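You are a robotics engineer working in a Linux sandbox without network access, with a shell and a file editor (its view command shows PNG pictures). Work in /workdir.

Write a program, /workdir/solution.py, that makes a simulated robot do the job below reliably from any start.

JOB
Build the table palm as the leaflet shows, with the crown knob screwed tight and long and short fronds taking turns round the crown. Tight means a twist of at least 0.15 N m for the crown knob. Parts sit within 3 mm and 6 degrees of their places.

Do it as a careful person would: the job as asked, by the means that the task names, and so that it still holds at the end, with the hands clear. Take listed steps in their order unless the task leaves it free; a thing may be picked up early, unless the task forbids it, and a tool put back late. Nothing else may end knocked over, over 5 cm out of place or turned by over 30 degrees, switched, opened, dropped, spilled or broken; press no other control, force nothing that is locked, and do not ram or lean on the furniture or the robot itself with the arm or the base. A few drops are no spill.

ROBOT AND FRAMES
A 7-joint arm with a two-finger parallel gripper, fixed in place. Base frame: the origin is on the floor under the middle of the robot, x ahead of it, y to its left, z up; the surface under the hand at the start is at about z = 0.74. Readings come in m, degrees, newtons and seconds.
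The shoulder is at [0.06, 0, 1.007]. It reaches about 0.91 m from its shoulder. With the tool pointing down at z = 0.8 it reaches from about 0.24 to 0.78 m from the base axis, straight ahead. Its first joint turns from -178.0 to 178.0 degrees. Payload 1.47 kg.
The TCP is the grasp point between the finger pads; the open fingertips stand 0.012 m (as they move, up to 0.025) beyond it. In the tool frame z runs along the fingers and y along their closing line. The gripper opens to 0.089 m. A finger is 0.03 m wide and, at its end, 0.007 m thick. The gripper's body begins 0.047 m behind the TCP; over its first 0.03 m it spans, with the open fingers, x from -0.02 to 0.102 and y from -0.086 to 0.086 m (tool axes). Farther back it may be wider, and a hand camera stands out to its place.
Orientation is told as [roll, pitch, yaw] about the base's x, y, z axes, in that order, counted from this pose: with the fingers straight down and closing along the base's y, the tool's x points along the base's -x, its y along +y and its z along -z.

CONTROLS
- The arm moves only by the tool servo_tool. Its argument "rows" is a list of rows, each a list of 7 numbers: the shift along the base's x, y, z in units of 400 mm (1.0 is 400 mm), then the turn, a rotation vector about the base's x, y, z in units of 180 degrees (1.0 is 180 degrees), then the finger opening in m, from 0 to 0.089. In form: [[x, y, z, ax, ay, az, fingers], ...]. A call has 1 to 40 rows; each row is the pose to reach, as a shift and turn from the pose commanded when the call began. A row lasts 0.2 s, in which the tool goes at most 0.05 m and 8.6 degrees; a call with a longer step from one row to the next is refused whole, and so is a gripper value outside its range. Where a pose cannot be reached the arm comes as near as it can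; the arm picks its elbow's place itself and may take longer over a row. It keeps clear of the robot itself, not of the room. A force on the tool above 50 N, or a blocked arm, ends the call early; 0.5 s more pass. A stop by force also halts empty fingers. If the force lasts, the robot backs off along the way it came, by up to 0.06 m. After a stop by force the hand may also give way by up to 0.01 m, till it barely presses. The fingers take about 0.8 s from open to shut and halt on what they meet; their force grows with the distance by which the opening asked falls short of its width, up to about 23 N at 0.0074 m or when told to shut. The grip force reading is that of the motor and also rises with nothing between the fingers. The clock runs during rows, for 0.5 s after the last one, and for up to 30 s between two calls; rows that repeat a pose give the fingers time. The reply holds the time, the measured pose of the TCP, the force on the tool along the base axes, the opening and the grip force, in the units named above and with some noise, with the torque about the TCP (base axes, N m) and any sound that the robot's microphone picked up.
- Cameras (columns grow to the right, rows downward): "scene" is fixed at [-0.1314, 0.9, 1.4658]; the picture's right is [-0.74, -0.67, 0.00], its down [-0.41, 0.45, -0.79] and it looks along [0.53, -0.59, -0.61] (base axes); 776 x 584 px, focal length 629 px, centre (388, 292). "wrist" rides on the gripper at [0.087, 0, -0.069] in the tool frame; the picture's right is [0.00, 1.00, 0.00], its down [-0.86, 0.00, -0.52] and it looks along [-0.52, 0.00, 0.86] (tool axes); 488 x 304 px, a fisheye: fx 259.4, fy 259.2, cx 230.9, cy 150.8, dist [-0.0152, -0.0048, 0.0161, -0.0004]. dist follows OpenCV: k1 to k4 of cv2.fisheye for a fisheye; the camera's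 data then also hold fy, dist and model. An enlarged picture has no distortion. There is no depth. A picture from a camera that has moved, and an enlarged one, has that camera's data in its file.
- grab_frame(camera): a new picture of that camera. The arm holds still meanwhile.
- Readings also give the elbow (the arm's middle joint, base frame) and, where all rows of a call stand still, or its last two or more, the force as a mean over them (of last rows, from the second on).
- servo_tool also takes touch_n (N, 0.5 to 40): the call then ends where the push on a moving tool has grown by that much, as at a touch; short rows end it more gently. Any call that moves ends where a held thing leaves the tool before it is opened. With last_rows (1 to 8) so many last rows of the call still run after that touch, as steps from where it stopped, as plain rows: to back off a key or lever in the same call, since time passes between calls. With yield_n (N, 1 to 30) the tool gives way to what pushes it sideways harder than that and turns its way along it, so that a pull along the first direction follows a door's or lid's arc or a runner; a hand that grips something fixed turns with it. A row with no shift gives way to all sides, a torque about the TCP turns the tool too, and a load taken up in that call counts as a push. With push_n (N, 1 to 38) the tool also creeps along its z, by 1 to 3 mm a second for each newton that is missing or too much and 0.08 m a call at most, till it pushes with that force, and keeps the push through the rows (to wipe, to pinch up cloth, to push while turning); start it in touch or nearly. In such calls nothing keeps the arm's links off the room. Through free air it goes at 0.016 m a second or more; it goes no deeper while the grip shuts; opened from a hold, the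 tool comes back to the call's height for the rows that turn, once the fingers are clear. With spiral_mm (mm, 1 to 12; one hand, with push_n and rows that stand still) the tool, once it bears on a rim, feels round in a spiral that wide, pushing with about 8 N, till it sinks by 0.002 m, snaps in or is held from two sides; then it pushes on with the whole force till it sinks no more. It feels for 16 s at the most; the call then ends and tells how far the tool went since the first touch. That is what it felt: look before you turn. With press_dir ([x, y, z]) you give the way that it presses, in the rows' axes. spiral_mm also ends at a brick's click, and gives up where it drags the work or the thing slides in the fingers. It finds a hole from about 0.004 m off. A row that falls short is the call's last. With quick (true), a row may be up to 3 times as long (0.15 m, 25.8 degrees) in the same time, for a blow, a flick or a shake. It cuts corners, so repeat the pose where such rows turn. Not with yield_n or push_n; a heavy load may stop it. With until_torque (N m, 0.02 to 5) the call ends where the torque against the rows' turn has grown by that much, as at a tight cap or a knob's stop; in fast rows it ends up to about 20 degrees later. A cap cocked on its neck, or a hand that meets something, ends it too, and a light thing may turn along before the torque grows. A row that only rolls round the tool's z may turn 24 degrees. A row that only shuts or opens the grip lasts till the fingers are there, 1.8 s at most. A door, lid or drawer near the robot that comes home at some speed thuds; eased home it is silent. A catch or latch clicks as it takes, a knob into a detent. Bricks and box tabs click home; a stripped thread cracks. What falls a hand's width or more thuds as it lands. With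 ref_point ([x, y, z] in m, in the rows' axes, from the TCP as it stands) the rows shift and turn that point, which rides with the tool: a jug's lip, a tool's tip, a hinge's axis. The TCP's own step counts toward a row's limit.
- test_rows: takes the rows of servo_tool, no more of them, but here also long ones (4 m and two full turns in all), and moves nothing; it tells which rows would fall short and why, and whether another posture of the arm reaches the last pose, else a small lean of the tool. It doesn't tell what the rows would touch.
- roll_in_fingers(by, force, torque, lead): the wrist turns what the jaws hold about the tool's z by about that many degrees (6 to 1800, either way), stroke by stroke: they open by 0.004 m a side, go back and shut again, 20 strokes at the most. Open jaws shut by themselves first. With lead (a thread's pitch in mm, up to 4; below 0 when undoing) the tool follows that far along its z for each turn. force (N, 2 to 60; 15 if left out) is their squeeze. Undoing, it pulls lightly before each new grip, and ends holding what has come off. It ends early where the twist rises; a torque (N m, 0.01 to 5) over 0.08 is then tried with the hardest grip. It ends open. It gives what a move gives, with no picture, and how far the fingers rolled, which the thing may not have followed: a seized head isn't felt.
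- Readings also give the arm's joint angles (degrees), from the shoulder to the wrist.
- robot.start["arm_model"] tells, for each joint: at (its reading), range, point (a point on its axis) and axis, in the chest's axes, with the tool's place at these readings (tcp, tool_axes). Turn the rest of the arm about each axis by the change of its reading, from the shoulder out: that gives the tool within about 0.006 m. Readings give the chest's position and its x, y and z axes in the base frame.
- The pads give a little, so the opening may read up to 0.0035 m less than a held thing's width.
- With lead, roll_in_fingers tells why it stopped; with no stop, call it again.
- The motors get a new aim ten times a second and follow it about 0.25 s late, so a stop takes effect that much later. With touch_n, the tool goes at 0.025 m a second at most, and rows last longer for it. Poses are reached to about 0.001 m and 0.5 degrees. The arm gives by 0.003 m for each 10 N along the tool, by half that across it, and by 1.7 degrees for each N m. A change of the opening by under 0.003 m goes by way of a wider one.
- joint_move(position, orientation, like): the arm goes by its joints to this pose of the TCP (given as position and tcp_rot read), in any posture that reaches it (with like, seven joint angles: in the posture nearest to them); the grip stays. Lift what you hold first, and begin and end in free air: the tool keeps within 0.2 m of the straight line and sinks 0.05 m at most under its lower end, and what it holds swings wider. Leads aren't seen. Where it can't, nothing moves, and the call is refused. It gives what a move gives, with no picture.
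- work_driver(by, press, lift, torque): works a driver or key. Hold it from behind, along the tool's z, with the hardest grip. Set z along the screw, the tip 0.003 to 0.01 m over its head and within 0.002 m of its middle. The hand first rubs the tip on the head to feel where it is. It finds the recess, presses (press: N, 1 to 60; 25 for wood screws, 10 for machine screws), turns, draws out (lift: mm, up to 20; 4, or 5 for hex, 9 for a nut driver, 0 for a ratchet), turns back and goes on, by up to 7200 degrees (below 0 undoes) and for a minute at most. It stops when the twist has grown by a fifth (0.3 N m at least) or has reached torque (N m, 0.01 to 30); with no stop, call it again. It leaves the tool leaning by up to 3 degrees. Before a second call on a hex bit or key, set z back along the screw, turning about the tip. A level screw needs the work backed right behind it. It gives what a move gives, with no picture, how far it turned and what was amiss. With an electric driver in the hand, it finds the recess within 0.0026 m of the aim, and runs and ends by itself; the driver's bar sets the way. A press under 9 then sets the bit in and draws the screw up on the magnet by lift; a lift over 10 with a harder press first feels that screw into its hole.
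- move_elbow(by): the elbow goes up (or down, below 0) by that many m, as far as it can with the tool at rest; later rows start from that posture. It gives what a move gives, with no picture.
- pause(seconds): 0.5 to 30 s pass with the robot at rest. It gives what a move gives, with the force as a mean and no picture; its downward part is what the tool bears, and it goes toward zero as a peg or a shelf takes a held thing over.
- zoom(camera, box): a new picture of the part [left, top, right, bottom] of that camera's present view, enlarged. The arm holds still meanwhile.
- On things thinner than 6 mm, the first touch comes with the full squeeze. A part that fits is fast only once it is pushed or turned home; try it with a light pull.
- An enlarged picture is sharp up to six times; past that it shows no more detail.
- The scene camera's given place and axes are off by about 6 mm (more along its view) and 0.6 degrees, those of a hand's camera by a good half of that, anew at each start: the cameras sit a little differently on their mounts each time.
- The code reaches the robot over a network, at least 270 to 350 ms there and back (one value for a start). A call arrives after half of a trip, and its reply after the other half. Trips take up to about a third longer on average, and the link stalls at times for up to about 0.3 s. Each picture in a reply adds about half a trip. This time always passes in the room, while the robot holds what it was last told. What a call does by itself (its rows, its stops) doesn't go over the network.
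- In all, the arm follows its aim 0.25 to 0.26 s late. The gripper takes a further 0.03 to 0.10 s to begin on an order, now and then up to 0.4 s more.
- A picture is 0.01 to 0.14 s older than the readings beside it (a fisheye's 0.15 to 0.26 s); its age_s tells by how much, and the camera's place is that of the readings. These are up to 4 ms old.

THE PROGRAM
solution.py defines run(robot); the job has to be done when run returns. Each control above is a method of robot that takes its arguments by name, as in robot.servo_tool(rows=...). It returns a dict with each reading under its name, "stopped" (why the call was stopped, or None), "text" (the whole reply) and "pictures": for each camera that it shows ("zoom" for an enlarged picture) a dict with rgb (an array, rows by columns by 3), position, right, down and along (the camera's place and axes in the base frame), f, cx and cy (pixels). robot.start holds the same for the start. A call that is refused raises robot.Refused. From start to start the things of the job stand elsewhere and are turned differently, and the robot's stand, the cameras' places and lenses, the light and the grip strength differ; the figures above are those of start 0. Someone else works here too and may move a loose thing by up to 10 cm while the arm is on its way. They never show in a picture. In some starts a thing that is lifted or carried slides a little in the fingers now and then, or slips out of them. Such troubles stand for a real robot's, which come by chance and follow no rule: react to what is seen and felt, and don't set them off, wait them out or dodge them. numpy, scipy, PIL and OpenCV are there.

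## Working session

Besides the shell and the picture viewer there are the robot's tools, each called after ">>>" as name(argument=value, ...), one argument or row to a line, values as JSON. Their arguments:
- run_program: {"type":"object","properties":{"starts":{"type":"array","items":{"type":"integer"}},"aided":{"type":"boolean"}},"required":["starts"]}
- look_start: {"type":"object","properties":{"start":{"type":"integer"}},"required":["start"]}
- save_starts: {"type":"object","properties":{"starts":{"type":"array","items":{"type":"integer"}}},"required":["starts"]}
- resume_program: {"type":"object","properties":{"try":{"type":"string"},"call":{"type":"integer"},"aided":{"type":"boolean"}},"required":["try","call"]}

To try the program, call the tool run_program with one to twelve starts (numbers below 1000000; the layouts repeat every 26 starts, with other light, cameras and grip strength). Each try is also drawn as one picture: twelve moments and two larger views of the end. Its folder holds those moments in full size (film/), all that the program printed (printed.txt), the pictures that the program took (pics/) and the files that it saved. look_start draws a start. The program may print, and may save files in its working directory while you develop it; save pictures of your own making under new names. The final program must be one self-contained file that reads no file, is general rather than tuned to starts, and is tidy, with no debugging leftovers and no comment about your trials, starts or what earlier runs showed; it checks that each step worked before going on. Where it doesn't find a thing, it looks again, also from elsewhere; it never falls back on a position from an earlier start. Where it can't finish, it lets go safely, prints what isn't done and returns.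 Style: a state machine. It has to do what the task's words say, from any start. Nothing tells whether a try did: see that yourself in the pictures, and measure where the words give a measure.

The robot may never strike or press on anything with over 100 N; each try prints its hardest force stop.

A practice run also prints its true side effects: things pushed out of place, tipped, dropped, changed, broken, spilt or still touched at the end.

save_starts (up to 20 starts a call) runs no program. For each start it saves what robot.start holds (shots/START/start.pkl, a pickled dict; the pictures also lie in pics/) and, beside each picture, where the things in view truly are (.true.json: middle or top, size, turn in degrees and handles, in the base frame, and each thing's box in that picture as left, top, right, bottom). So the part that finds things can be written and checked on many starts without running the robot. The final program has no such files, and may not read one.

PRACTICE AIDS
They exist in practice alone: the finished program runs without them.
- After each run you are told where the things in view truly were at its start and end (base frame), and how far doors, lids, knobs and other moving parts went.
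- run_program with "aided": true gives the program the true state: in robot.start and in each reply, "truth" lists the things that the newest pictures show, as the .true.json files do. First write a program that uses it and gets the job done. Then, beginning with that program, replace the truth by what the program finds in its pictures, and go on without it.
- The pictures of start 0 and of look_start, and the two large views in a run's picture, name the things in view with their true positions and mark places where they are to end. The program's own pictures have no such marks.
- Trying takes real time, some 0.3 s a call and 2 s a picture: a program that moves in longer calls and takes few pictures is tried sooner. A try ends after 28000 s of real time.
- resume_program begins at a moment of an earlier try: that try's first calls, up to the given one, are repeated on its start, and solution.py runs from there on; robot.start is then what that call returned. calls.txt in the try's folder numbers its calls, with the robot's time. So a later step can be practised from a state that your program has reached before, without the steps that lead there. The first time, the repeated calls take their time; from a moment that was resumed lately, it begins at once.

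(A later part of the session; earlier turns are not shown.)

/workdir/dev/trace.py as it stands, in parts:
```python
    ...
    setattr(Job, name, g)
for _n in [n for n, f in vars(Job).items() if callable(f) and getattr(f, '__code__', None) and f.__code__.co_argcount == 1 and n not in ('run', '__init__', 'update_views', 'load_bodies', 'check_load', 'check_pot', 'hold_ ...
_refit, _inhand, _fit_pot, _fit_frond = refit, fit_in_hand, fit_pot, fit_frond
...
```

```bash
cd /workdir; cat src/i_job.py
```

```text
# ---------------------------------------------------------------- the job

class Job:
    """The state machine. Each state is a method that returns the next one, or None at the end."""
    STEPS = TRUNK + [KNOB] + [LONG] * 4 + [SHORT] * 4
    TIGHT = 0.25
    PATIENCE = 12

    def __init__(self, robot):
        self.arm = Arm(robot)
        self.site = Site(TABLE_HEIGHT, self.arm.joints_model.shoulder)
        self.calibrated, self.must_look = False, True
        self.views, self.failed_holds, self.passed_over, self.empty_places = [], [], [], []
        self.part = self.plan = self.deliver = self.in_hand = self.origin = self.doubted = None
        self.surveys = self.setbacks = 0

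    def run(self):
        state = self.survey
        while state is not None:
            try:
                state = state()
            except Trouble as trouble:
                print(f"{state.__name__}: {trouble}")
                self.setbacks += 1
                self.must_look |= isinstance(trouble, Lost)
                if state in (self.give_up, self.finish):
                    return
                state = self.recover

    # ---- getting to know the table

    def survey(self):
        """Takes pictures of the whole table, from other places each time."""
        arm, site = self.arm, self.site
        base, offset = site.shoulder * [1, 1, 0] + site.table * Z, (0, 9, -9)[self.surveys % 3]
        stops = [(azimuth, 0.36, 0.42) for azimuth in (75, 44, 11, -22, -55)]
        stops += [(azimuth, 0.66, 0.58) for azimuth in (-45, -23, -1, 21, 43, 65)]
        if arm.tool[1, 3] < 0:
            stops = stops[4::-1] + stops[:4:-1]
        self.surveys += 1
        self.views, obstacles = [], site.obstacles()
        arm.grip(WIDE_OPEN)
        for azimuth, seen, eye in stops:
            out = heading(azimuth + offset)
            tool = arm.eye_pose(base + seen * out, base + (eye + 0.004 * offset) * out + 0.47 * Z, azimuth + offset, 24)
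            if arm.travel(tool, obstacles):
                self.views.append(arm.shoot(base + seen * out, 0.27))
        self.update_views()
        pot = find_pot(self.views, site.table + POT_HEIGHT)
        if pot is None:
            raise Lost("the pot is not in sight")
        if not self.calibrated:
            site.pot = pot
            return self.calibrate
        site.move_pot(pot)
        pot = fit_pot(self.views, pot, 0.002, site.covers()[1:])
        if pot is not None:
            site.move_pot(pot)
        return self.map_table

    def update_views(self):
        for view in self.views:
            view.update()

    def calibrate(self):
        """Looks at the gravel from all round, to learn how the camera sits and how high the table is."""
        arm, site = self.arm, self.site
        centre = site.pot[:3, 3]
        balance(arm.camera, self.views, centre)
        self.update_views()
        site.leaflet = find_leaflet(self.views, site.table)
        outward, obstacles, views = azimuth_of(centre - site.shoulder), site.obstacles(), []
        for side, around, slant, distance, bearing in (
                (0, 0, 14, 0.34, 17), (0, 80, 35, 0.34, 17), (90, 90, 28, 0.34, 28), (90, 180, 25, 0.5, 17),
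                (0, 180, 18, 0.42, 22), (-90, 180, 25, 0.5, 17), (-90, -90, 28, 0.34, 28), (0, -80, 35, 0.34, 17)):
            tools = (arm.eye_pose(centre, centre + far * heading(outward + around, 90 - share * slant), outward + side, bearing)
                     for share, far in ((1, distance), (0.6, distance), (0.6, 0.36), (0.2, 0.38)))
            if any(arm.clearance(obstacles, tool) > 0.01 and arm.travel(tool, obstacles) for tool in tools):
                views.append(arm.shoot(centre, 0.09))
        for view in views:
            view.update()
        gravel = calibrate(arm.camera, views, centre)
        if gravel is None:
            raise Lost("the pictures of the gravel do not agree")
        site.pot[2, 3], site.table = gravel, gravel - POT_HEIGHT
        balance(arm.camera, views, centre)
        for view in views:
            view.update()
        pot = find_pot(views, gravel, centre - 0.15, centre + 0.15)
        pot = None if pot is None else fit_pot(views, pot)
        if pot is None:
            raise Lost("the pot's rim is not in sight")
        site.pot, self.calibrated = pot, True
        self.update_views()
        return self.map_table

    def map_table(self):
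        """Finds the boards and the loose parts in the survey's pictures."""
        site, views = self.site, self.views
        site.loose, site.boards = [], []
        leaflet, rack = find_leaflet(views, site.table), find_board(views, site.table, RACK_BOARD)
        site.leaflet = site.leaflet if leaflet is None else leaflet
        if rack is not None:
            site.set_rack(rack)
        boards = [(site.rack, RACK_BOARD), (find_board(views, site.table, PARTS_BOARD), PARTS_BOARD)]
        site.boards = [(T, size) for T, size in boards if T is not None]
        if any(self.missing(kind) for kind in ROUNDS):
            gravel = site.pot[:3, 3]
            site.loose = (find_rounds(views, site, Field(*WORK_AREA, 0.002), site.table, site.fixtures())
                          + find_rounds(views, site, Field(gravel - 0.07, gravel + 0.07, 0.002), gravel[2], site.fixtures()[1:]))
        site.loose += find_fronds(views, site, Field(*WORK_AREA, 0.004), site.covers())
        if rack is not None:
            site.set_rack(site.rack)
        if self.doubted is not None and self.missing(self.doubted.kind) <= sum(
                part.kind is self.doubted.kind and part.is_sure for part in site.loose):
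            site.built.remove(self.doubted)
        self.doubted = None
        site.loose = [part for part in site.loose if part.is_sure or self.missing(part.kind) > sum(
            other.kind is part.kind and self.trust(other) > self.trust(part) for other in site.loose)]
        self.passed_over, self.must_look = [], False
        return self.measure_crown if any(part.kind is KNOB for part in site.built) else self.choose

    def missing(self, kind):
        """How many parts of this kind are not known to be built in."""
        return self.STEPS.count(kind) - sum(part.kind is kind and part is not self.doubted for part in self.site.built)

    def trust(self, part):
        """Less for a part at a place where a close look has shown none before."""
        return part.quality - sum(np.linalg.norm(part.middle - place) < 0.03 for place in self.empty_places)

    def measure_crown(self):
        """Finds how the crown stands and is turned, once the knob holds it."""
        arm, site = self.arm, self.site
        crown, obstacles, views = site.crown(), site.obstacles(), []
        for _ in range(3):
            views.append(arm.look(apply(crown.pose, CROWN.height * Z), 0.05, obstacles, 0.24, 14, views))
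        site.move_crown(guess_crown(views, site))
        T = fit_crown(views, site)
        if T is None:
            raise Lost("the crown's slots are not in sight")
        site.move_crown(T)
        return self.choose

    # ---- picking a part up

    def choose(self):
        """Takes the next step of the leaflet and a part for it, the handiest first."""
        site = self.site
        if len(site.built) == len(self.STEPS):
            return self.finish
        kind = self.STEPS[len(site.built)]
        parts = [part for part in site.loose if self.passed_over.count(part) < 2]
        parts = [part for part in parts if part.kind is kind] or [
            part for part in parts if {part.kind, kind} <= set(ROUNDS) and part.kind.tints is kind.tints and not part.inspected]
        if not parts:
            raise Lost(f"no {kind.name} is in sight and in reach")
        self.part = min(parts, key=lambda part: np.linalg.norm(part.middle - self.arm.tool[:3, 3]) - 3 * part.pose[2, 2]
                        - (site.holder_of(part) is not None) + 10 * self.passed_over.count(part) - 7 * min(self.trust(part), 0.9))
        return self.inspect

    def inspect(self):
        """Looks closely at the part and plans what to do with it."""
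        arm, site, part = self.arm, self.site, self.part
        obstacles, self.views = site.obstacles(), []
        for _ in range(2):
            self.views.append(arm.look(part.middle, self.span(part), obstacles, 0.28, 25, self.views))
        self.empty_places.append(part.middle)
        if isinstance(part.kind, Round):
            found = identify(self.views, site, part.middle, 0.012, site.covers(part), range(15, 180, 15))
            if found is None:
                raise Lost(f"the {part.kind.name} is not where it was")
            part.kind, part.pose, part.inspected = found.kind, found.pose, True
        self.refine(self.views)
        self.empty_places.pop()
        if part.kind is not self.STEPS[len(site.built)]:
            return self.choose
        for plan, self.deliver in self.ways(Planner(arm, site, part, self.failed_holds)):
            self.plan = plan()
            if self.plan is not None:
                return self.inspect_holder if self.deliver == self.park else self.pick
        self.passed_over.append(part)
        return self.choose

    def ways(self, planner):
        """What can be done with the part, the most direct first: how to plan it and the state that does it.

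        A part that only needs more room waits till the others of its kind have had their turn.
        """
        part, arm, site = self.part, self.arm, self.site
        detours = [] if part.moved else [(planner.to_move, self.set_down)]
        if isinstance(part.kind, Round):
            way = (planner.to_screw, self.screw) if part.kind is KNOB else (planner.to_thread, self.thread)
            turning = Planner(arm, site, part, self.failed_holds, holds=turning_holds(part.kind)).to_stand, self.set_down
            way, detours = (way, detours + [turning]) if part.tilt < 30 else (turning, [])
        else:
            twisting = Planner(arm, site, part, self.failed_holds, levelling(part))
            detours += [(twisting.to_park, self.park), (twisting.to_move, self.set_down)]
            if part.pose[2, 2] < -0.3:
                way = planner.to_turn_over, self.turn_over
            elif abs(part.pose[2, 1]) > 0.7:
                way = planner.to_park, self.park
            else:
                way, detours = (planner.to_plant, self.plant), [(planner.to_park, self.park)] + detours
        waits = part not in self.passed_over and sum(other.kind is part.kind for other in site.loose) > 1
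        return [way] if waits else [way] + detours

    def inspect_holder(self):
        """Finds the holder that the frond is to stand in, as the rack is light and may have shifted."""
        arm, site, views = self.arm, self.site, []
        holder = site.holder_of(Part(self.part.kind, self.plan.goal))
        for _ in range(2):
            views.append(arm.look(holder[:3, 3], 0.04, site.obstacles(), 0.24, 16, views))
        found = fit_holder(views, holder, site)
        if found is None:
            raise Lost("the holder is not where it was")
        site.move_rack(found[:3, 3] - holder[:3, 3])
        self.plan.goal = shifted(self.plan.goal, found[:3, 3] - holder[:3, 3])
        return self.pick

    @staticmethod
    def span(part):
        return part.kind.reach + 0.022

    def refine(self, views):
        found = refit(views, self.part, self.site)
        if found is None:
            raise Lost(f"the {self.part.kind.name} is not where it was")
        self.part.pose = found.pose

    def pick(self):
        """Checks once more that the part is still there, and grips it."""
        arm, site, part, plan, hold = self.arm, self.site, self.part, self.plan, self.plan.hold
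        grasp = plan.twist @ hold.grasp
        self.failed_holds.append(part.pose @ grasp)
        arm.opening = plan.opening
        if not arm.travel(backed(part.pose @ grasp, Planner.APPROACH), site.obstacles()):
            raise Trouble(f"there is no way to the {part.kind.name}")
        view = arm.shoot(part.middle, self.span(part))
        if not still_there(view, part, site):
            raise Lost(f"the {part.kind.name} has been moved")
        self.refine(self.views + [view])
        tool = part.pose @ grasp
        arm.line(backed(tool, 0.04))
        if arm.line(tool, step=0.005, touch_n=4) and gap(arm.tool, tool)[0] > 0.002:
            arm.line(backed(tool, Planner.APPROACH))
            raise Trouble(f"the fingers met something before the {part.kind.name}")
        arm.settle(tool)
        self.in_hand = inverse(arm.tool) @ part.pose @ plan.twist
        self.in_hand[1, 3] = inverse(hold.grasp)[1, 3]
        arm.grip(0.0)
        if not -0.004 < arm.width - hold.width < 0.007 or arm.width < 0.004:
            arm.grip(plan.opening)
            arm.line(backed(tool, Planner.APPROACH))
            raise Lost(f"the fingers have no proper hold of the {part.kind.name}")
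        site.loose.remove(part)
        arm.load, self.origin = apply(self.in_hand, part.kind.cloud), part.pose
        return self.lift

    def lift(self):
        """Lifts the part. A frond in a holder is set straight first, and put back if the rack comes along."""
        arm, part = self.arm, self.part
        stands = isinstance(part.kind, Frond) and (part.tilt < 9 or self.site.holder_of(part) is not None)
        if stands:
            held = arm.tool @ self.in_hand
            arm.line(self.tool_for(upright(held, apply(held, -Frond.TAB / 2 * Z) + Frond.TAB / 2 * Z)))
        else:
            arm.line(shifted(arm.aim, 0.004 * Z + Planner(arm, self.site, part).way_up(arm.tool, arm.width)), step=0.008)
        low = arm.aim.copy()
        arm.line(shifted(low, 0.024 * Z), step=0.006)
        if stands and arm.weight() > 0.7:
            arm.line(low, step=0.004)
            self.let_go(RELEASE, -Planner.APPROACH * low[:3, 2])
            raise Lost("the frond sticks in its holder")
        arm.line(shifted(arm.aim, 0.025 * Z))
        return self.deliver

    # ---- carrying and letting go

    def tool_for(self, goal):
        return goal @ inverse(self.in_hand)

    def carry(self, *goals):
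        """Carries the load to the first of these poses that the arm finds a way to."""
        obstacles = self.site.obstacles()
        if not any(self.arm.travel(self.tool_for(goal), obstacles) for goal in goals):
            raise Trouble(f"there is no way to where the {self.part.kind.name} is to go")

    def carry_low(self):
        """Brings the load near to the pot before it is raised, so that it has not far to fall."""
        arm, site = self.arm, self.site
        away, obstacles = (arm.aim[:3, 3] - site.pot[:3, 3]) * [1, 1, 0], site.obstacles()
        for distance, rise in itertools.product(np.arange(0.16, np.linalg.norm(away) - 0.05, 0.02), (0, 0.02)):
            tool = pose(self.tool_for(self.plan.goal)[:3, :3], arm.aim[:3, 3] - away + distance * unit(away) + rise * Z)
            points = apply(tool, arm.outline())
            if ((points[:, 2] > site.canopy(points)).all() and arm.joints_model.is_easy(tool)
                    and all(arm.clearance(obstacles, shifted(tool, height * Z)) > 0.02 for height in (0, 0.08, 0.16))):
                arm.travel(tool, obstacles)
                return

    def load_bodies(self):
        return self.part.kind.bodies(self.arm.tool @ self.in_hand)

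    def check_load(self):
        """Looks how the part really sits in the fingers."""
        arm = self.arm
        held = Part(self.part.kind, arm.tool @ self.in_hand)
        view = arm.shoot(held.middle, self.span(held))
        self.in_hand = inverse(arm.tool) @ fit_in_hand(view, held, self.site)
        arm.load = apply(self.in_hand, held.kind.cloud)

    def check_pot(self):
        """Makes sure that the pot still stands where it did, and takes its place afresh."""
        arm, site = self.arm, self.site
        view = arm.shoot(site.pot[:3, 3], 0.09)
        pot = fit_pot([view], site.pot, covers=self.load_bodies() + site.covers()[1:])
        if pot is None:
            raise Lost("the pot is not where it was")
        site.move_pot(pot)

    def press_down(self, tool, touch):
        """Lowers the load towards this pose of the tool till it bears on something."""
        arm = self.arm
        for _ in range(6):
            height = arm.tool[2, 3]
            if not arm.line(tool, step=0.004, touch_n=touch) or height - arm.tool[2, 3] < 0.001:
                break

    def lower_onto(self, goal, depth, entered, touch, play):
        """Lowers the load from the goal by the depth, trying where the opening most likely is. Returns how far it went.

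        It has entered where it goes deeper than was to be expected of a miss, or than it did elsewhere.
        play tells how far off it may be and still enter; a push from the side tells which way it is off.
        """
        arm, start, tries = self.arm, self.tool_for(goal), []
        offsets = 0.0003 * grid(range(-20, 21), range(-20, 21), [0]).reshape(41, 41, 3)
        belief = (1 + (np.linalg.norm(offsets, axis=2) / 0.002) ** 2) ** -2.5

        def probe(offset):
            height = max(0.012, 0.004 - min(tries, default=[0])[0]) * Z
            if tries:
                arm.line(shifted(arm.aim, (start[2, 3] - arm.aim[2, 3]) * Z + height), step=0.008)
            arm.line(shifted(start, offset + height))
            arm.settle(shifted(start, offset + height))
            self.press_down(shifted(start, offset - depth * Z), touch)
            return start[2, 3] - arm.tool[2, 3]

        for count in range(18):
            offset = offsets.reshape(-1, 3)[cv2.GaussianBlur(belief, (0, 0), play / 0.0006).argmax()]
            tries.append((probe(offset), count, offset))
            if tries[-1][0] > min(entered, min(tries)[0] + entered + 0.002):
                return tries[-1][0]
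            if max(tries)[0] > min(tries)[0] + entered + 0.002:
                return probe(max(tries)[2])
            arm.command("pause", seconds=0.8)
            beside, push = offsets - (arm.tool[:3, 3] - start[:3, 3]) * [1, 1, 0], arm.force * [1, 1, 0]
            belief *= 1 - 0.95 * np.exp(-(np.linalg.norm(beside, axis=2) / play) ** 4)
            if np.linalg.norm(push) > 0.8:
                belief *= 1 + 5 * np.exp(-(np.linalg.norm(beside - 1.2 * play * unit(push), axis=2) / play) ** 2)
        arm.line(shifted(arm.aim, 0.03 * Z))
        raise Lost(f"the {self.part.kind.name} does not go in")

    def let_go(self, spare, away):
        """Opens the fingers and draws the hand away. The part keeps the pose in which it was held."""
        arm = self.arm
        self.part.pose, arm.load = arm.tool @ self.in_hand, None
        arm.grip(arm.width + spare)
        arm.line(shifted(arm.aim, 0.02 * unit(away)), step=0.01)
        arm.line(shifted(arm.aim, away - 0.02 * unit(away)))

    def build_in(self, T):
        """Counts the part as built in. Till it is seen there, it counts only if it is not found on the table."""
        self.part.pose, self.doubted = T, self.part
        self.site.built.append(self.part)

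    def confirm(self, seen):
        if not seen:
            raise Lost(f"the {self.part.kind.name} is not seen in its place")
        self.failed_holds, self.passed_over, self.setbacks, self.doubted = [], [], 0, None

    # ---- the steps of the leaflet

    def hold_over_rod(self):
        """Brings the part over the rod and returns the pose in which it stands upright on the rod's tip."""
        self.carry_low()
        self.carry(shifted(self.plan.goal, 0.025 * Z))
        self.check_pot()
        self.check_load()
        return upright(self.arm.tool @ self.in_hand, self.site.pot[:3, 3] + Site.ROD_LENGTH * Z)

    def thread(self):
        """Leads a part of the trunk down the rod, as far as the hand has room."""
        arm, site = self.arm, self.site
        goal, obstacles = self.hold_over_rod(), site.obstacles()
        depth = next((depth for depth in np.arange(goal[2, 3] - site.seat(), 0, -0.002)
                      if obstacles.hand(shifted(self.tool_for(goal), -depth * Z), arm.width) > 0.005), 0.03)
        self.lower_onto(goal, depth, Site.STUD_LENGTH + 0.006, touch=6, play=0.002)
        self.let_go(0.014, (depth + 0.045) * Z)
        self.build_in(upright(self.part.pose, [*site.pot[:2, 3], site.seat()]))
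        return self.check_trunk

    def check_trunk(self):
        """Sees that the part has come to rest on the one before."""
        arm, site, part = self.arm, self.site, self.part
        views, seen = [], False
        while not seen and len(views) < 3:
            views.append(arm.look(part.middle, 0.11, site.obstacles(), 0.28, 16, views))
            pot = fit_pot(views[-1:], site.pot, covers=site.covers()[1:])
            if pot is not None:
                site.move_pot(pot)
                seen = on_trunk(views[-1], part)
        self.confirm(seen)
        return self.choose

    def screw(self):
        """Sets the knob on the stud."""
        if self.lower_onto(self.hold_over_rod(), 0.014, 0.002, touch=3, play=0.0009) > 0.012:
            self.arm.line(shifted(self.arm.aim, 0.04 * Z))
            raise Lost("the knob has met no stud")
        self.part.pose, self.arm.load = self.arm.tool @ self.in_hand, None
        return self.tighten

    def tighten(self):
        arm, site = self.arm, self.site
        for _ in range(6):
            if "twist" in (arm.command("roll_in_fingers", by=900, force=20, torque=self.TIGHT, lead=1)["stopped"] or ""):
                break
        else:
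            raise Trouble("the knob does not come tight")
        arm.opening = arm.width
        arm.grip(KNOB.width + 0.02)
        arm.line(shifted(arm.aim, 0.07 * Z))
        self.build_in(pose(None, [*site.pot[:2, 3], site.seat()]))
        return self.check_knob

    def check_knob(self):
        """Sees that the knob has gone down onto the crown."""
        arm, site, knob = self.arm, self.site, self.part
        views = [arm.look(knob.middle, 0.04, site.obstacles(), 0.24, 50)]
        T, overlap, _ = fit_outline(views, KNOB, knob.pose, SHIFT, (0.002, 0.001, 0.0005), brassiness, (), np.array([3, 3, 0.02]))
        self.confirm(overlap > 0.7 and abs(T[2, 3] - knob.pose[2, 3]) < 0.0042)
        return self.measure_crown

    def push_home(self, goal, force):
        """Sets the tab of the frond in the hand into a slot. Where it binds, it may turn in the fingers."""
        arm = self.arm
        if self.lower_onto(shifted(goal, Frond.TAB * Z), Frond.TAB + 0.007, 0.005, touch=3, play=0.0012) > Frond.TAB + 0.005:
            arm.line(shifted(arm.aim, 0.04 * Z))
            raise Lost("the tab has met no slot")
        beyond = shifted(arm.aim, (self.tool_for(goal)[2, 3] - arm.aim[2, 3] - 0.006) * Z)
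        self.press_down(beyond, force)
        if arm.tool[2, 3] - self.tool_for(goal)[2, 3] > 0.003:
            arm.ease_grip()
            self.press_down(beyond, force / 2)
        self.let_go(RELEASE, -Planner.APPROACH * arm.aim[:3, 2])

    def plant(self):
        """Pushes a frond into its slot in the crown, after a look from beside it that the palm is still there."""
        arm, site, goal = self.arm, self.site, self.plan.goal
        points = apply(self.tool_for(goal), arm.outline())
        above = (site.canopy(points) - points[:, 2]).max() + 0.005
        aside = goal[:3, 1] * np.sign(goal[:3, 1] @ (site.shoulder - goal[:3, 3]))
        inward = unit((site.shoulder - goal[:3, 3]) * [1, 1, 0])
        self.carry(*(shifted(goal, shift + height * Z) for height in (above, 0.075)
                     for shift in (0.08 * aside, 0.05 * (aside + inward), 0.03 * aside)))
        if not palm_still_there(arm.shoot(site.crown().middle, 0.09), site, self.load_bodies()):
            raise Lost("the palm is not where it was")
        self.carry(*(shifted(goal, height * Z) for height in (above, 0.075, 0.05)))
        self.check_load()
        self.push_home(goal, 10)
        self.build_in(goal @ Frond.SAG)
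        return self.check_frond

    def check_frond(self):
        """Sees that the frond stands home in its slot, and takes it again if it stands there otherwise."""
        arm, site, frond = self.arm, self.site, self.part
        obstacles, views = site.obstacles(), []
        for _ in range(2):
            views.append(arm.look(apply(frond.pose, 0.03 * X), 0.1, obstacles, 0.26, 25, views))
        T = fit_crown(views, site)
        if T is not None:
            site.move_crown(T)
        found = fit_frond(views, frond, site, site.covers(frond), (0.003, 0.0015, 0.0007))
        distance, angle = gap(found.pose, frond.pose)
        if found.quality > 0.6 and (distance > 0.0023 or angle > 3.5):
            site.built.remove(frond)
            site.loose.append(found)
            self.doubted = None
            raise Trouble(f"the {frond.kind.name} is not home in its slot")
        self.confirm(found.quality > 0.6)
        return self.choose

    # ---- bringing a part to where it can be used

    def leave_loose(self):
        """Counts the part among the loose ones again. Too many such detours end the job."""
        self.site.loose.append(self.part)
        self.setbacks += 1
        if self.setbacks > self.PATIENCE:
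            return self.give_up
        return self.survey if self.must_look else self.inspect

    def park(self):
        """Stands a frond in an empty holder."""
        self.carry(shifted(self.plan.goal, 0.05 * Z))
        self.check_load()
        self.push_home(self.plan.goal, 5)
        self.part.pose = self.plan.goal
        return self.leave_loose

    def set_down(self):
        arm, tool = self.arm, self.tool_for(self.plan.goal)
        self.carry(shifted(self.plan.goal, 0.04 * Z))
        arm.line(shifted(tool, 0.012 * Z))
        self.press_down(shifted(tool, -(Planner.DROP + 0.004) * Z), touch=2)
        self.let_go(0.012, -Planner.APPROACH * arm.aim[:3, 2])
        self.part.moved = True
        return self.leave_loose

    def turn_over(self):
        """Stands a frond on the tip of its blade and lets it swing in a light grip till it lies on its belly."""
        arm, kind, hold, goal = self.arm, self.part.kind, self.plan.hold, self.plan.goal
        self.carry(*(shifted(goal, height * Z) for height in (0.04, 0.06, 0.025)))
        arm.line(shifted(goal @ hold.grasp, 0.014 * Z))
        arm.ease_grip()
        self.press_down(shifted(goal @ hold.grasp, -0.003 * Z), touch=2)
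        shares, higher = np.linspace(0, 1, 25), (arm.tool[2, 3] - (goal @ hold.grasp)[2, 3]) * Z
        path = laying_down(kind, hold, goal, shares, press=0.002)
        arm.follow([shifted(tool, (1 - share) * higher) for tool, share in zip(path, shares)])
        self.let_go(0.012, Planner.APPROACH * Z)
        self.part.pose = on_tip(kind, apply(goal, kind.tip) * [1, 1, 0] + apply(goal, kind.blade_cloud)[:, 2].min() * Z,
                                azimuth_of(goal[:3, 1]) - 90, kind.belly_pitch)
        return self.leave_loose

    # ---- when something has gone wrong, and the end

    def recover(self):
        """Puts back what the hand holds, or elsewhere if that has failed, then goes on from the survey or the next part."""
        arm, site = self.arm, self.site
        self.must_look |= self.doubted is not None
        if self.setbacks > self.PATIENCE + (0 if arm.load is None else 2):
            return self.give_up
        if arm.load is None:
            return self.survey if self.must_look else self.choose
        origin, self.origin = self.origin, None
        if origin is not None and origin[2, 3] < site.table + 0.1:
            holder = site.holder_of(self.part)
            if holder is None:
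                self.plan.goal = origin
                return self.set_down
            self.plan.goal = upright(origin, apply(origin, -Frond.TAB / 2 * Z) + Frond.TAB / 2 * Z)
            return self.park
        plan = Planner(arm, site, self.part).to_move([(0, self.plan.opening, self.plan.hold)])
        if plan is None:
            raise Trouble(f"there is no place for the {self.part.kind.name}")
        self.plan = plan
        return self.set_down

    def finish(self):
        """Takes the hand well clear of the palm."""
        arm, site = self.arm, self.site
        side = azimuth_of(site.pot[:3, 3] - site.shoulder)
        side -= 45 * np.sign(side)
        arm.travel(pose(frame(-Z, heading(side)), site.shoulder * [1, 1, 0] + 0.38 * heading(side) + (site.table + 0.38) * Z),
                   site.obstacles())
        return None

    def give_up(self):
        left = self.STEPS[len(self.site.built):]
        print("Not done:", ", ".join(kind.name for kind in left))
        if self.arm.load is not None:
            self.press_down(shifted(self.arm.aim, (self.site.table - self.arm.aim[2, 3]) * Z), touch=3)
            self.let_go(0.012, 0.06 * Z)
        return None if self.site.pot is None else self.finish


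def run(robot):
    Job(robot).run()
```

```bash
cd /workdir; sed -i "s/'hold_over_rod', 'leave_loose')/'hold_over_rod', 'leave_loose', 'carry_low')/" dev/trace.py; cat src/g_plan.py
```

```text
# ---------------------------------------------------------------- choosing how to hold a part and where to put it

RELEASE = 0.008


class Hold:
    """A way to hold a part: the tool's pose in the part's frame, and the part's width between the fingers."""

    def __init__(self, rotation, contact, aside, depth, width, cost, about=0):
        """The contact lies aside of the pads' middle line and by depth within the fingertips.

        A round part is held alike from all sides: about tells from which, and its goals are meant for the plain hold.
        """
        self.plain = pose(rotation, contact + rotation @ [-aside, 0, depth - finger_tip(width)])
        self.grasp = pose(spin(about * Z)) @ self.plain
        self.pivot, self.width, self.cost = contact, width, cost


def leaning(tilt):
    """The tool leaning from straight down, with the camera on its upper side for a tilt above 0."""
    return frame(heading(0, tilt - 90), heading(0, tilt))


@functools.lru_cache(None)
def upright_holds(kind):
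    """Across a round part that stands on the table, from above or leaning."""
    holds = []
    for azimuth, tilt in itertools.product(range(0, 360, 15), (0, 10, 20, 30, 40, -10, -20)):
        aside = -np.clip(0.0004 * tilt, -0.008, 0.008)
        _, cosine, sine = heading(90, abs(tilt))
        depth = (kind.grip_height - kind.tip_height - (0.015 - abs(aside)) * sine) / cosine
        holds.append(Hold(leaning(tilt), kind.grip_height * Z, aside, depth, kind.width, abs(tilt) / 8, azimuth))
    return holds


@functools.lru_cache(None)
def turning_holds(kind):
    """Across a round part from any direction, so that the wrist can tip it; or on its two faces, to get it out of a corner."""
    contacts = [(kind.grip_height, kind.width, 0)] + [(0.014, 0.034, 3)] * (kind is SECTION)
    holds = [(leaning(tilt), height * Z, aside, depth, width, cost + 300 * (0.014 - depth + abs(aside)))
             for (height, width, cost), tilt, aside, depth in itertools.product(
                 contacts, range(-180, 180, 10), (-0.009, 0, 0.009), (0.005, 0.014))]
    holds += [(frame(side * X, camera * Y), kind.middle, 0, depth, kind.height, 8 - 300 * depth)
              for side, camera, depth in itertools.product((1, -1), (1, -1), (-0.004, 0.002, 0.008))]
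    return [Hold(*hold, azimuth) for hold in holds for azimuth in range(0, 360, 15)]


def sparing(kind, holds):
    """The holds in which the fingers keep off the blade, dearer the closer they come to it."""
    for hold in holds:
        room = min(kind.blade.hand(hold.grasp, hold.width + spare, Planner.APPROACH) for spare in (0, 0.016))
        hold.cost += 6 * max(1 - room / 0.004, 0) ** 2 if room > 0 else np.inf
    return [hold for hold in holds if hold.cost < np.inf]


@functools.lru_cache(None)
def flank_holds(kind):
    """On the two flanks of a frond's stalk, from any side, and best with the camera on the side of the blade."""
    holds, stalk = [], np.linspace(kind.heel, kind.neck, 40)
    places = np.arange(-0.005, 0.027, 0.0035)
    for lean, camera, tips in itertools.product(range(-180, 180, 10), (1, -1), grid(places, [0], places)):
        hold = Hold(frame(heading(0, lean - 90), camera * heading(0, lean)), tips, 0, 0, Frond.THICKNESS, 0.0)
        x, _, z = apply(inverse(hold.grasp), stalk).T
        depth = finger_tip(hold.width) - z
        covered = (np.abs(x) < 0.013) & (depth > 0.001)
        length = covered.mean() * np.linalg.norm(kind.neck - kind.heel)
        if length > 0.012 and 0.004 < depth[covered].mean() < 0.018 and abs(x[covered].mean()) < 0.008:
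            hold.pivot = stalk[covered].mean(0)
            hold.cost = 600 * max(0.022 - length, 0) + 80 * np.linalg.norm(hold.pivot) + 1.5 * (camera < 0)
            holds.append(hold)
    return sparing(kind, holds)


@functools.lru_cache(None)
def edge_holds(kind):
    """On the back and the belly of a frond's stalk, for a frond that lies on its side."""
    holds, along = [], unit(kind.neck - kind.heel)
    for side, camera, lean, share, aside, depth in itertools.product(
            (1, -1), (1, -1), range(0, 61, 10), (0.35, 0.5, 0.65), (-0.008, -0.004, 0, 0.004, 0.008), (0.002, 0.005, 0.008)):
        _, cosine, sine = heading(90, lean)
        rotation = frame(-cosine * side * Y - sine * along, camera * (cosine * along - sine * side * Y))
        holds.append(Hold(rotation, kind.heel + share * (kind.neck - kind.heel), aside, depth, Frond.BREADTH,
                          8 + 500 * (0.008 - depth) + 200 * abs(aside)))
    return sparing(kind, holds)


def levelling(frond):
    """The least roll of a frond about its stalk after which fingers that shut level meet two sides of the stalk squarely."""
    kind = frond.kind
    along = unit(kind.neck - kind.heel)
    roll = np.degrees(np.arctan2(frond.pose[2, 1], frond.pose[2, :3] @ np.cross(along, Y)))
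    return nudged(np.eye(4), np.r_[0, 0, 0, (90 * round(roll / 90) - roll) * along], kind.heel)


def parked(holder, yaw):
    """A frond as it stands in this holder."""
    return holder @ pose(spin(yaw * Z), (Frond.TAB - HOLDER_HEIGHT) * Z)


def on_tip(kind, place, yaw, pitch):
    """A frond with the tip of its blade on this place."""
    turn = spin(yaw * Z) @ spin(pitch * Y)
    return pose(turn, place - (turn @ kind.tip) * [1, 1, 0] - (kind.blade_cloud @ turn[2]).min() * Z)


def laying_down(kind, hold, goal, shares, press=0.0):
    """Tool poses that swing a frond from the tip of its blade down onto its belly, while it turns between the pads."""
    start, on_pads = goal @ hold.grasp, apply(inverse(hold.grasp), hold.pivot)
    yaw, pitch = azimuth_of(goal[:3, 1]) - 90, np.degrees(np.arctan2(-goal[2, 0], goal[2, 2]))
    tip = apply(goal, kind.tip) * [1, 1, 0] + apply(goal, kind.blade_cloud)[:, 2].min() * Z
    rising = unit(np.cross(start[:3, 2], -Z)) * max(angle_between(start[:3, 2], -Z) - 25, 0)
    path = []
    for share in shares:
        pivot = apply(on_tip(kind, tip, yaw, pitch + share * (kind.belly_pitch + 5 - pitch)), hold.pivot)
        turn = spin(share ** 1.5 * rising) @ start[:3, :3]
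        path.append(pose(turn, pivot + press * unit(tip - pivot) - turn @ on_pads))
    return path


def backed(tool, distance):
    return shifted(tool, -distance * tool[:3, 2])


def tightness(room):
    """The cost of having only so much room."""
    return np.inf if room < 0 else 12 * max(1 - room / 0.008, 0) ** 2 + 2 * max(1 - room / 0.025, 0)


class Plan:
    """How to pick a part up, how it turns as the fingers shut, and the pose to bring it to."""

    def __init__(self, hold, opening, twist, goal, cost):
        self.hold, self.opening, self.twist, self.goal, self.cost = hold, opening, twist, goal, cost


class Planner:
    """Finds the holds that leave the hand most room, both where a part lies and where it is to go."""
    APPROACH, DROP = 0.055, 0.007

    def __init__(self, arm, site, part, failed=(), twist=np.eye(4), holds=None):
        self.arm, self.site, self.part, self.holds = arm, site, part, holds
        self.twist, self.lying = twist, part.pose @ twist
        self.failed = [tool for tool in failed if gap(tool, part.pose)[0] < 0.1]
        self.obstacles = site.obstacles(without=part)

    def effort(self, *tools):
        """The cost of the arm's postures for these tool poses."""
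        model, cost = self.arm.joints_model, 0.0
        for tool in tools:
            joints = model.posture(tool)
            room = -1 if joints is None else self.obstacles.cloud(model.links(joints), Obstacles.LINK_RADIUS)
            if room < 0.005:
                return np.inf
            cost = max(cost, 12 * model.strain(joints) ** 2 + abs(joints[6]) / 120 + abs(joints[2]) / 15 + tightness(room / 4))
        return cost

    def picks(self):
        """The holds that the hand has room for where the part lies, with cost and opening, the cheapest first."""
        around, picks = self.obstacles.within(self.part.middle, 0.3), []
        for hold in self.holds or self.usual_holds():
            tool = self.lying @ hold.grasp
            if tool[2, 2] > -0.3 or (self.holds and abs(tool[2, 1]) > 0.55):
                continue
            cost = hold.cost + 20 * abs(tool[2, 1]) * bool(self.holds) + 10 * sum(gap(tool, other)[0] < 0.015 and gap(tool, other)[1] < 25 for other in self.failed)
            wide = tightness(around.hand(tool, hold.width + 0.016, self.APPROACH))
            narrow = np.inf if wide < 3 else 3 + tightness(around.hand(tool, hold.width + 0.009, self.APPROACH))
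            if min(wide, narrow) < np.inf:
                picks.append((cost + min(wide, narrow), hold.width + (0.016 if wide <= narrow else 0.009), hold))
        return sorted(picks, key=lambda pick: pick[0])

    def usual_holds(self):
        kind = self.part.kind
        if isinstance(kind, Frond):
            return flank_holds(kind) if abs(self.lying[2, 1]) < 0.7 else edge_holds(kind)
        return upright_holds(kind)

    def best(self, goals, picks=None, limit=np.inf, steepest=72, onward=lambda hold, goal: []):
        """The cheapest plan that brings the part to one of the goals, or None. onward gives the tool's poses from there on."""
        def crowding(around, tools):
            cost = 0.0
            for tool, spare in itertools.product(tools, (RELEASE, 0)):
                if cost < np.inf:
                    cost = max(cost, tightness(around.hand(tool, hold.width + spare, self.APPROACH)))
            return cost

        surroundings = [self.obstacles.within(goal[:3, 3], 0.28) for goal in goals]
        best, tried, downs = None, 0, np.reshape([-goal[2, :3] for goal in goals], (-1, 3))
        for cost, opening, hold in self.picks if picks is None else picks:
            if cost >= limit or tried > 400:
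                break
            ends = [(crowding(surroundings[k], [goals[k] @ hold.plain]), goals[k], surroundings[k])
                    for k in np.flatnonzero(downs @ hold.plain[:3, 2] > np.cos(np.radians(steepest)))]
            ends = sorted((end for end in ends if cost + end[0] < limit), key=lambda end: end[0])
            if not ends:
                continue
            tool = self.lying @ hold.grasp
            cost += self.effort(tool, backed(tool, self.APPROACH))
            tried += 1
            for extra, goal, around in ends:
                if cost + extra < limit - 1:
                    end, later = goal @ hold.plain, onward(hold, goal)
                    total = cost + max(extra, crowding(around, later)) + self.effort(end, shifted(end, 0.06 * Z), *later)
                    tried += 1
                    if total < limit:
                        best, limit = Plan(hold, opening, self.twist, end @ inverse(hold.grasp), total), total
        return best

    def on_rod(self, height):
        return [pose(spin(yaw * Z), [*self.site.pot[:2, 3], height]) for yaw in range(0, 360, 30)]

    def to_thread(self):
        return self.best(self.on_rod(self.site.pot[2, 3] + Site.ROD_LENGTH))

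    def to_screw(self):
        straight = [pick for pick in self.picks if pick[2].grasp[2, 2] < -0.999]
        return self.best(self.on_rod(self.site.pot[2, 3] + Site.ROD_LENGTH), straight)

    def to_plant(self):
        return self.best(self.site.free_slots(self.part.kind), limit=55,
                         onward=lambda hold, goal: [shifted(goal @ hold.grasp, 0.03 * Z)])

    def to_park(self):
        """Into an empty holder, from where the frond can be taken in another hold."""
        taken = [self.site.holder_of(part) for part in self.site.loose]
        goals = [parked(holder, yaw) for holder in self.site.holders() for yaw in (0, 180)
                 if not any(other is not None and gap(other, holder)[0] < 0.01 for other in taken)]
        blade = self.part.kind.blade_cloud
        return self.best([goal for goal in goals if self.obstacles.cloud(apply(goal, blade)) > 0.006])

    def free_places(self, radius, count):
        """The places on the table, in easy reach, that have most room round them."""
        shoulder = self.site.shoulder * [1, 1, 0]
        places = np.array([shoulder + r * heading(azimuth) for r in np.arange(0.3, 0.65, 0.02) for azimuth in range(-60, 71, 2)])
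        places[:, 2] = self.site.floor(places)
        level = np.array([np.ptp(self.site.floor(place + circle(radius, count=16))) == 0 for place in places])
        standing = self.obstacles.points[self.obstacles.points[:, 2] > self.site.table + BOARD_HEIGHT + 0.002]
        room = np.minimum(cKDTree(standing[:, :2]).query(places[:, :2])[0], 1.5 * self.site.inside(places))
        score = np.minimum(room, radius + 0.07) - 0.04 * ~level - 0.03 * np.linalg.norm(places - self.part.middle, axis=1)
        chosen = []
        for place in places[np.argsort(-score)]:
            if len(chosen) < count and all(np.linalg.norm(place - other) > 0.06 for other in chosen):
                chosen.append(place)
        return chosen

    def may_lie(self, T):
        """Whether the part would lie there on one level, well on the table and clear of all else."""
        points = apply(T, self.part.kind.cloud)
        return (np.ptp(self.site.floor(points)) == 0 and self.site.inside(points).min() > 0.01
                and self.obstacles.cloud(points + 0.025 * Z) > 0.015)

    def to_turn_over(self):
        """Onto the tip of its blade at a free place, best leaning a little to the side of its belly."""
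        kind = self.part.kind
        tips = [(place + 0.06 * heading(yaw), yaw) for place in self.free_places(0.07, 4) for yaw in range(0, 360, 30)]
        tips = [tip for tip in tips if self.may_lie(on_tip(kind, *tip, kind.belly_pitch))][:24]
        x, _, z = kind.tip - (kind.heel + kind.neck) / 2
        for lean, limit in ((-14, 18), (-4, 24), (6, 35), (16, np.inf)):
            goals = [on_tip(kind, *tip, 90 + np.degrees(np.arctan2(z, x)) + lean) for tip in tips]
            plan = self.best(goals, self.picks[:150], limit, 88, lambda hold, goal: laying_down(kind, hold, goal, (0.5, 1)))
            if plan is not None:
                return plan
        return None

    def to_stand(self, picks=None):
        """A round part to a free place, so nearly upright that it settles so; else onto its side, as a first step."""
        kind, places = self.part.kind, self.free_places(0.04, 3)
        most = 15 if kind.width < 1.5 * kind.height else 30
        steps = [((0,), 18, 62), ((15, -15), 22, 62), ((0, most, -most), np.inf, 72)]
        if self.part.tilt > 150 or not self.part.moved:
            steps += [((kind.tilts[1], -kind.tilts[1]), limit, steepest) for limit, steepest in ((22, 62), (np.inf, 72))]
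        for tilts, limit, steepest in steps:
            goals = [kind.resting(tilt, azimuth_of(place - self.site.shoulder) + turn, place + self.DROP * Z)
                     for place, tilt, turn in itertools.product(places, tilts, range(0, 360, 45))]
            plan = self.best(goals, picks, limit, steepest)
            if plan is not None:
                return plan
        return None

    def to_move(self, picks=None):
        """To a free place. A frond lies as it does, or on its belly if it stood, with its tab towards the robot."""
        kind, lying, goals = self.part.kind, self.lying[:3, :3], []
        if isinstance(kind, Round):
            return self.to_stand(picks)
        if lying[2, 2] > 0.9:
            lying = spin(kind.belly_pitch * Y)
        for place, turn in itertools.product(self.free_places(kind.reach, 4), range(-60, 61, 30)):
            goal = pose(spin((azimuth_of(place - self.site.shoulder) + turn - azimuth_of(lying[:, 0])) * Z) @ lying)
            goals.append(shifted(goal, place - apply(goal, kind.middle) * [1, 1, 0] - apply(goal, kind.points)[:, 2].min() * Z))
        return self.best([goal for goal in goals if self.may_lie(goal)], picks)

    def way_up(self, tool, width):
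        """The level shift after which the part is lifted without catching under anything."""
        def cost(aside):
            path = np.vstack([np.linspace(0, aside, 8), aside + np.linspace(0, 0.06 * Z, 15)]) + 0.004 * Z
            near = self.obstacles.tree.query(np.vstack([cloud + shift for shift in path]), distance_upper_bound=0.004)[0]
            return np.isfinite(near).sum() + 200 * np.linalg.norm(aside)

        cloud = self.part.cloud
        asides = [distance * heading(azimuth) for distance in (0.015, 0.03, 0.05) for azimuth in range(0, 360, 30)]
        return min([np.zeros(3)] + [aside for aside in asides if all(
            self.obstacles.hand(shifted(tool, share * aside + 0.004 * Z), width, self.APPROACH) > 0.002 for share in (0.5, 1))], key=cost)
```

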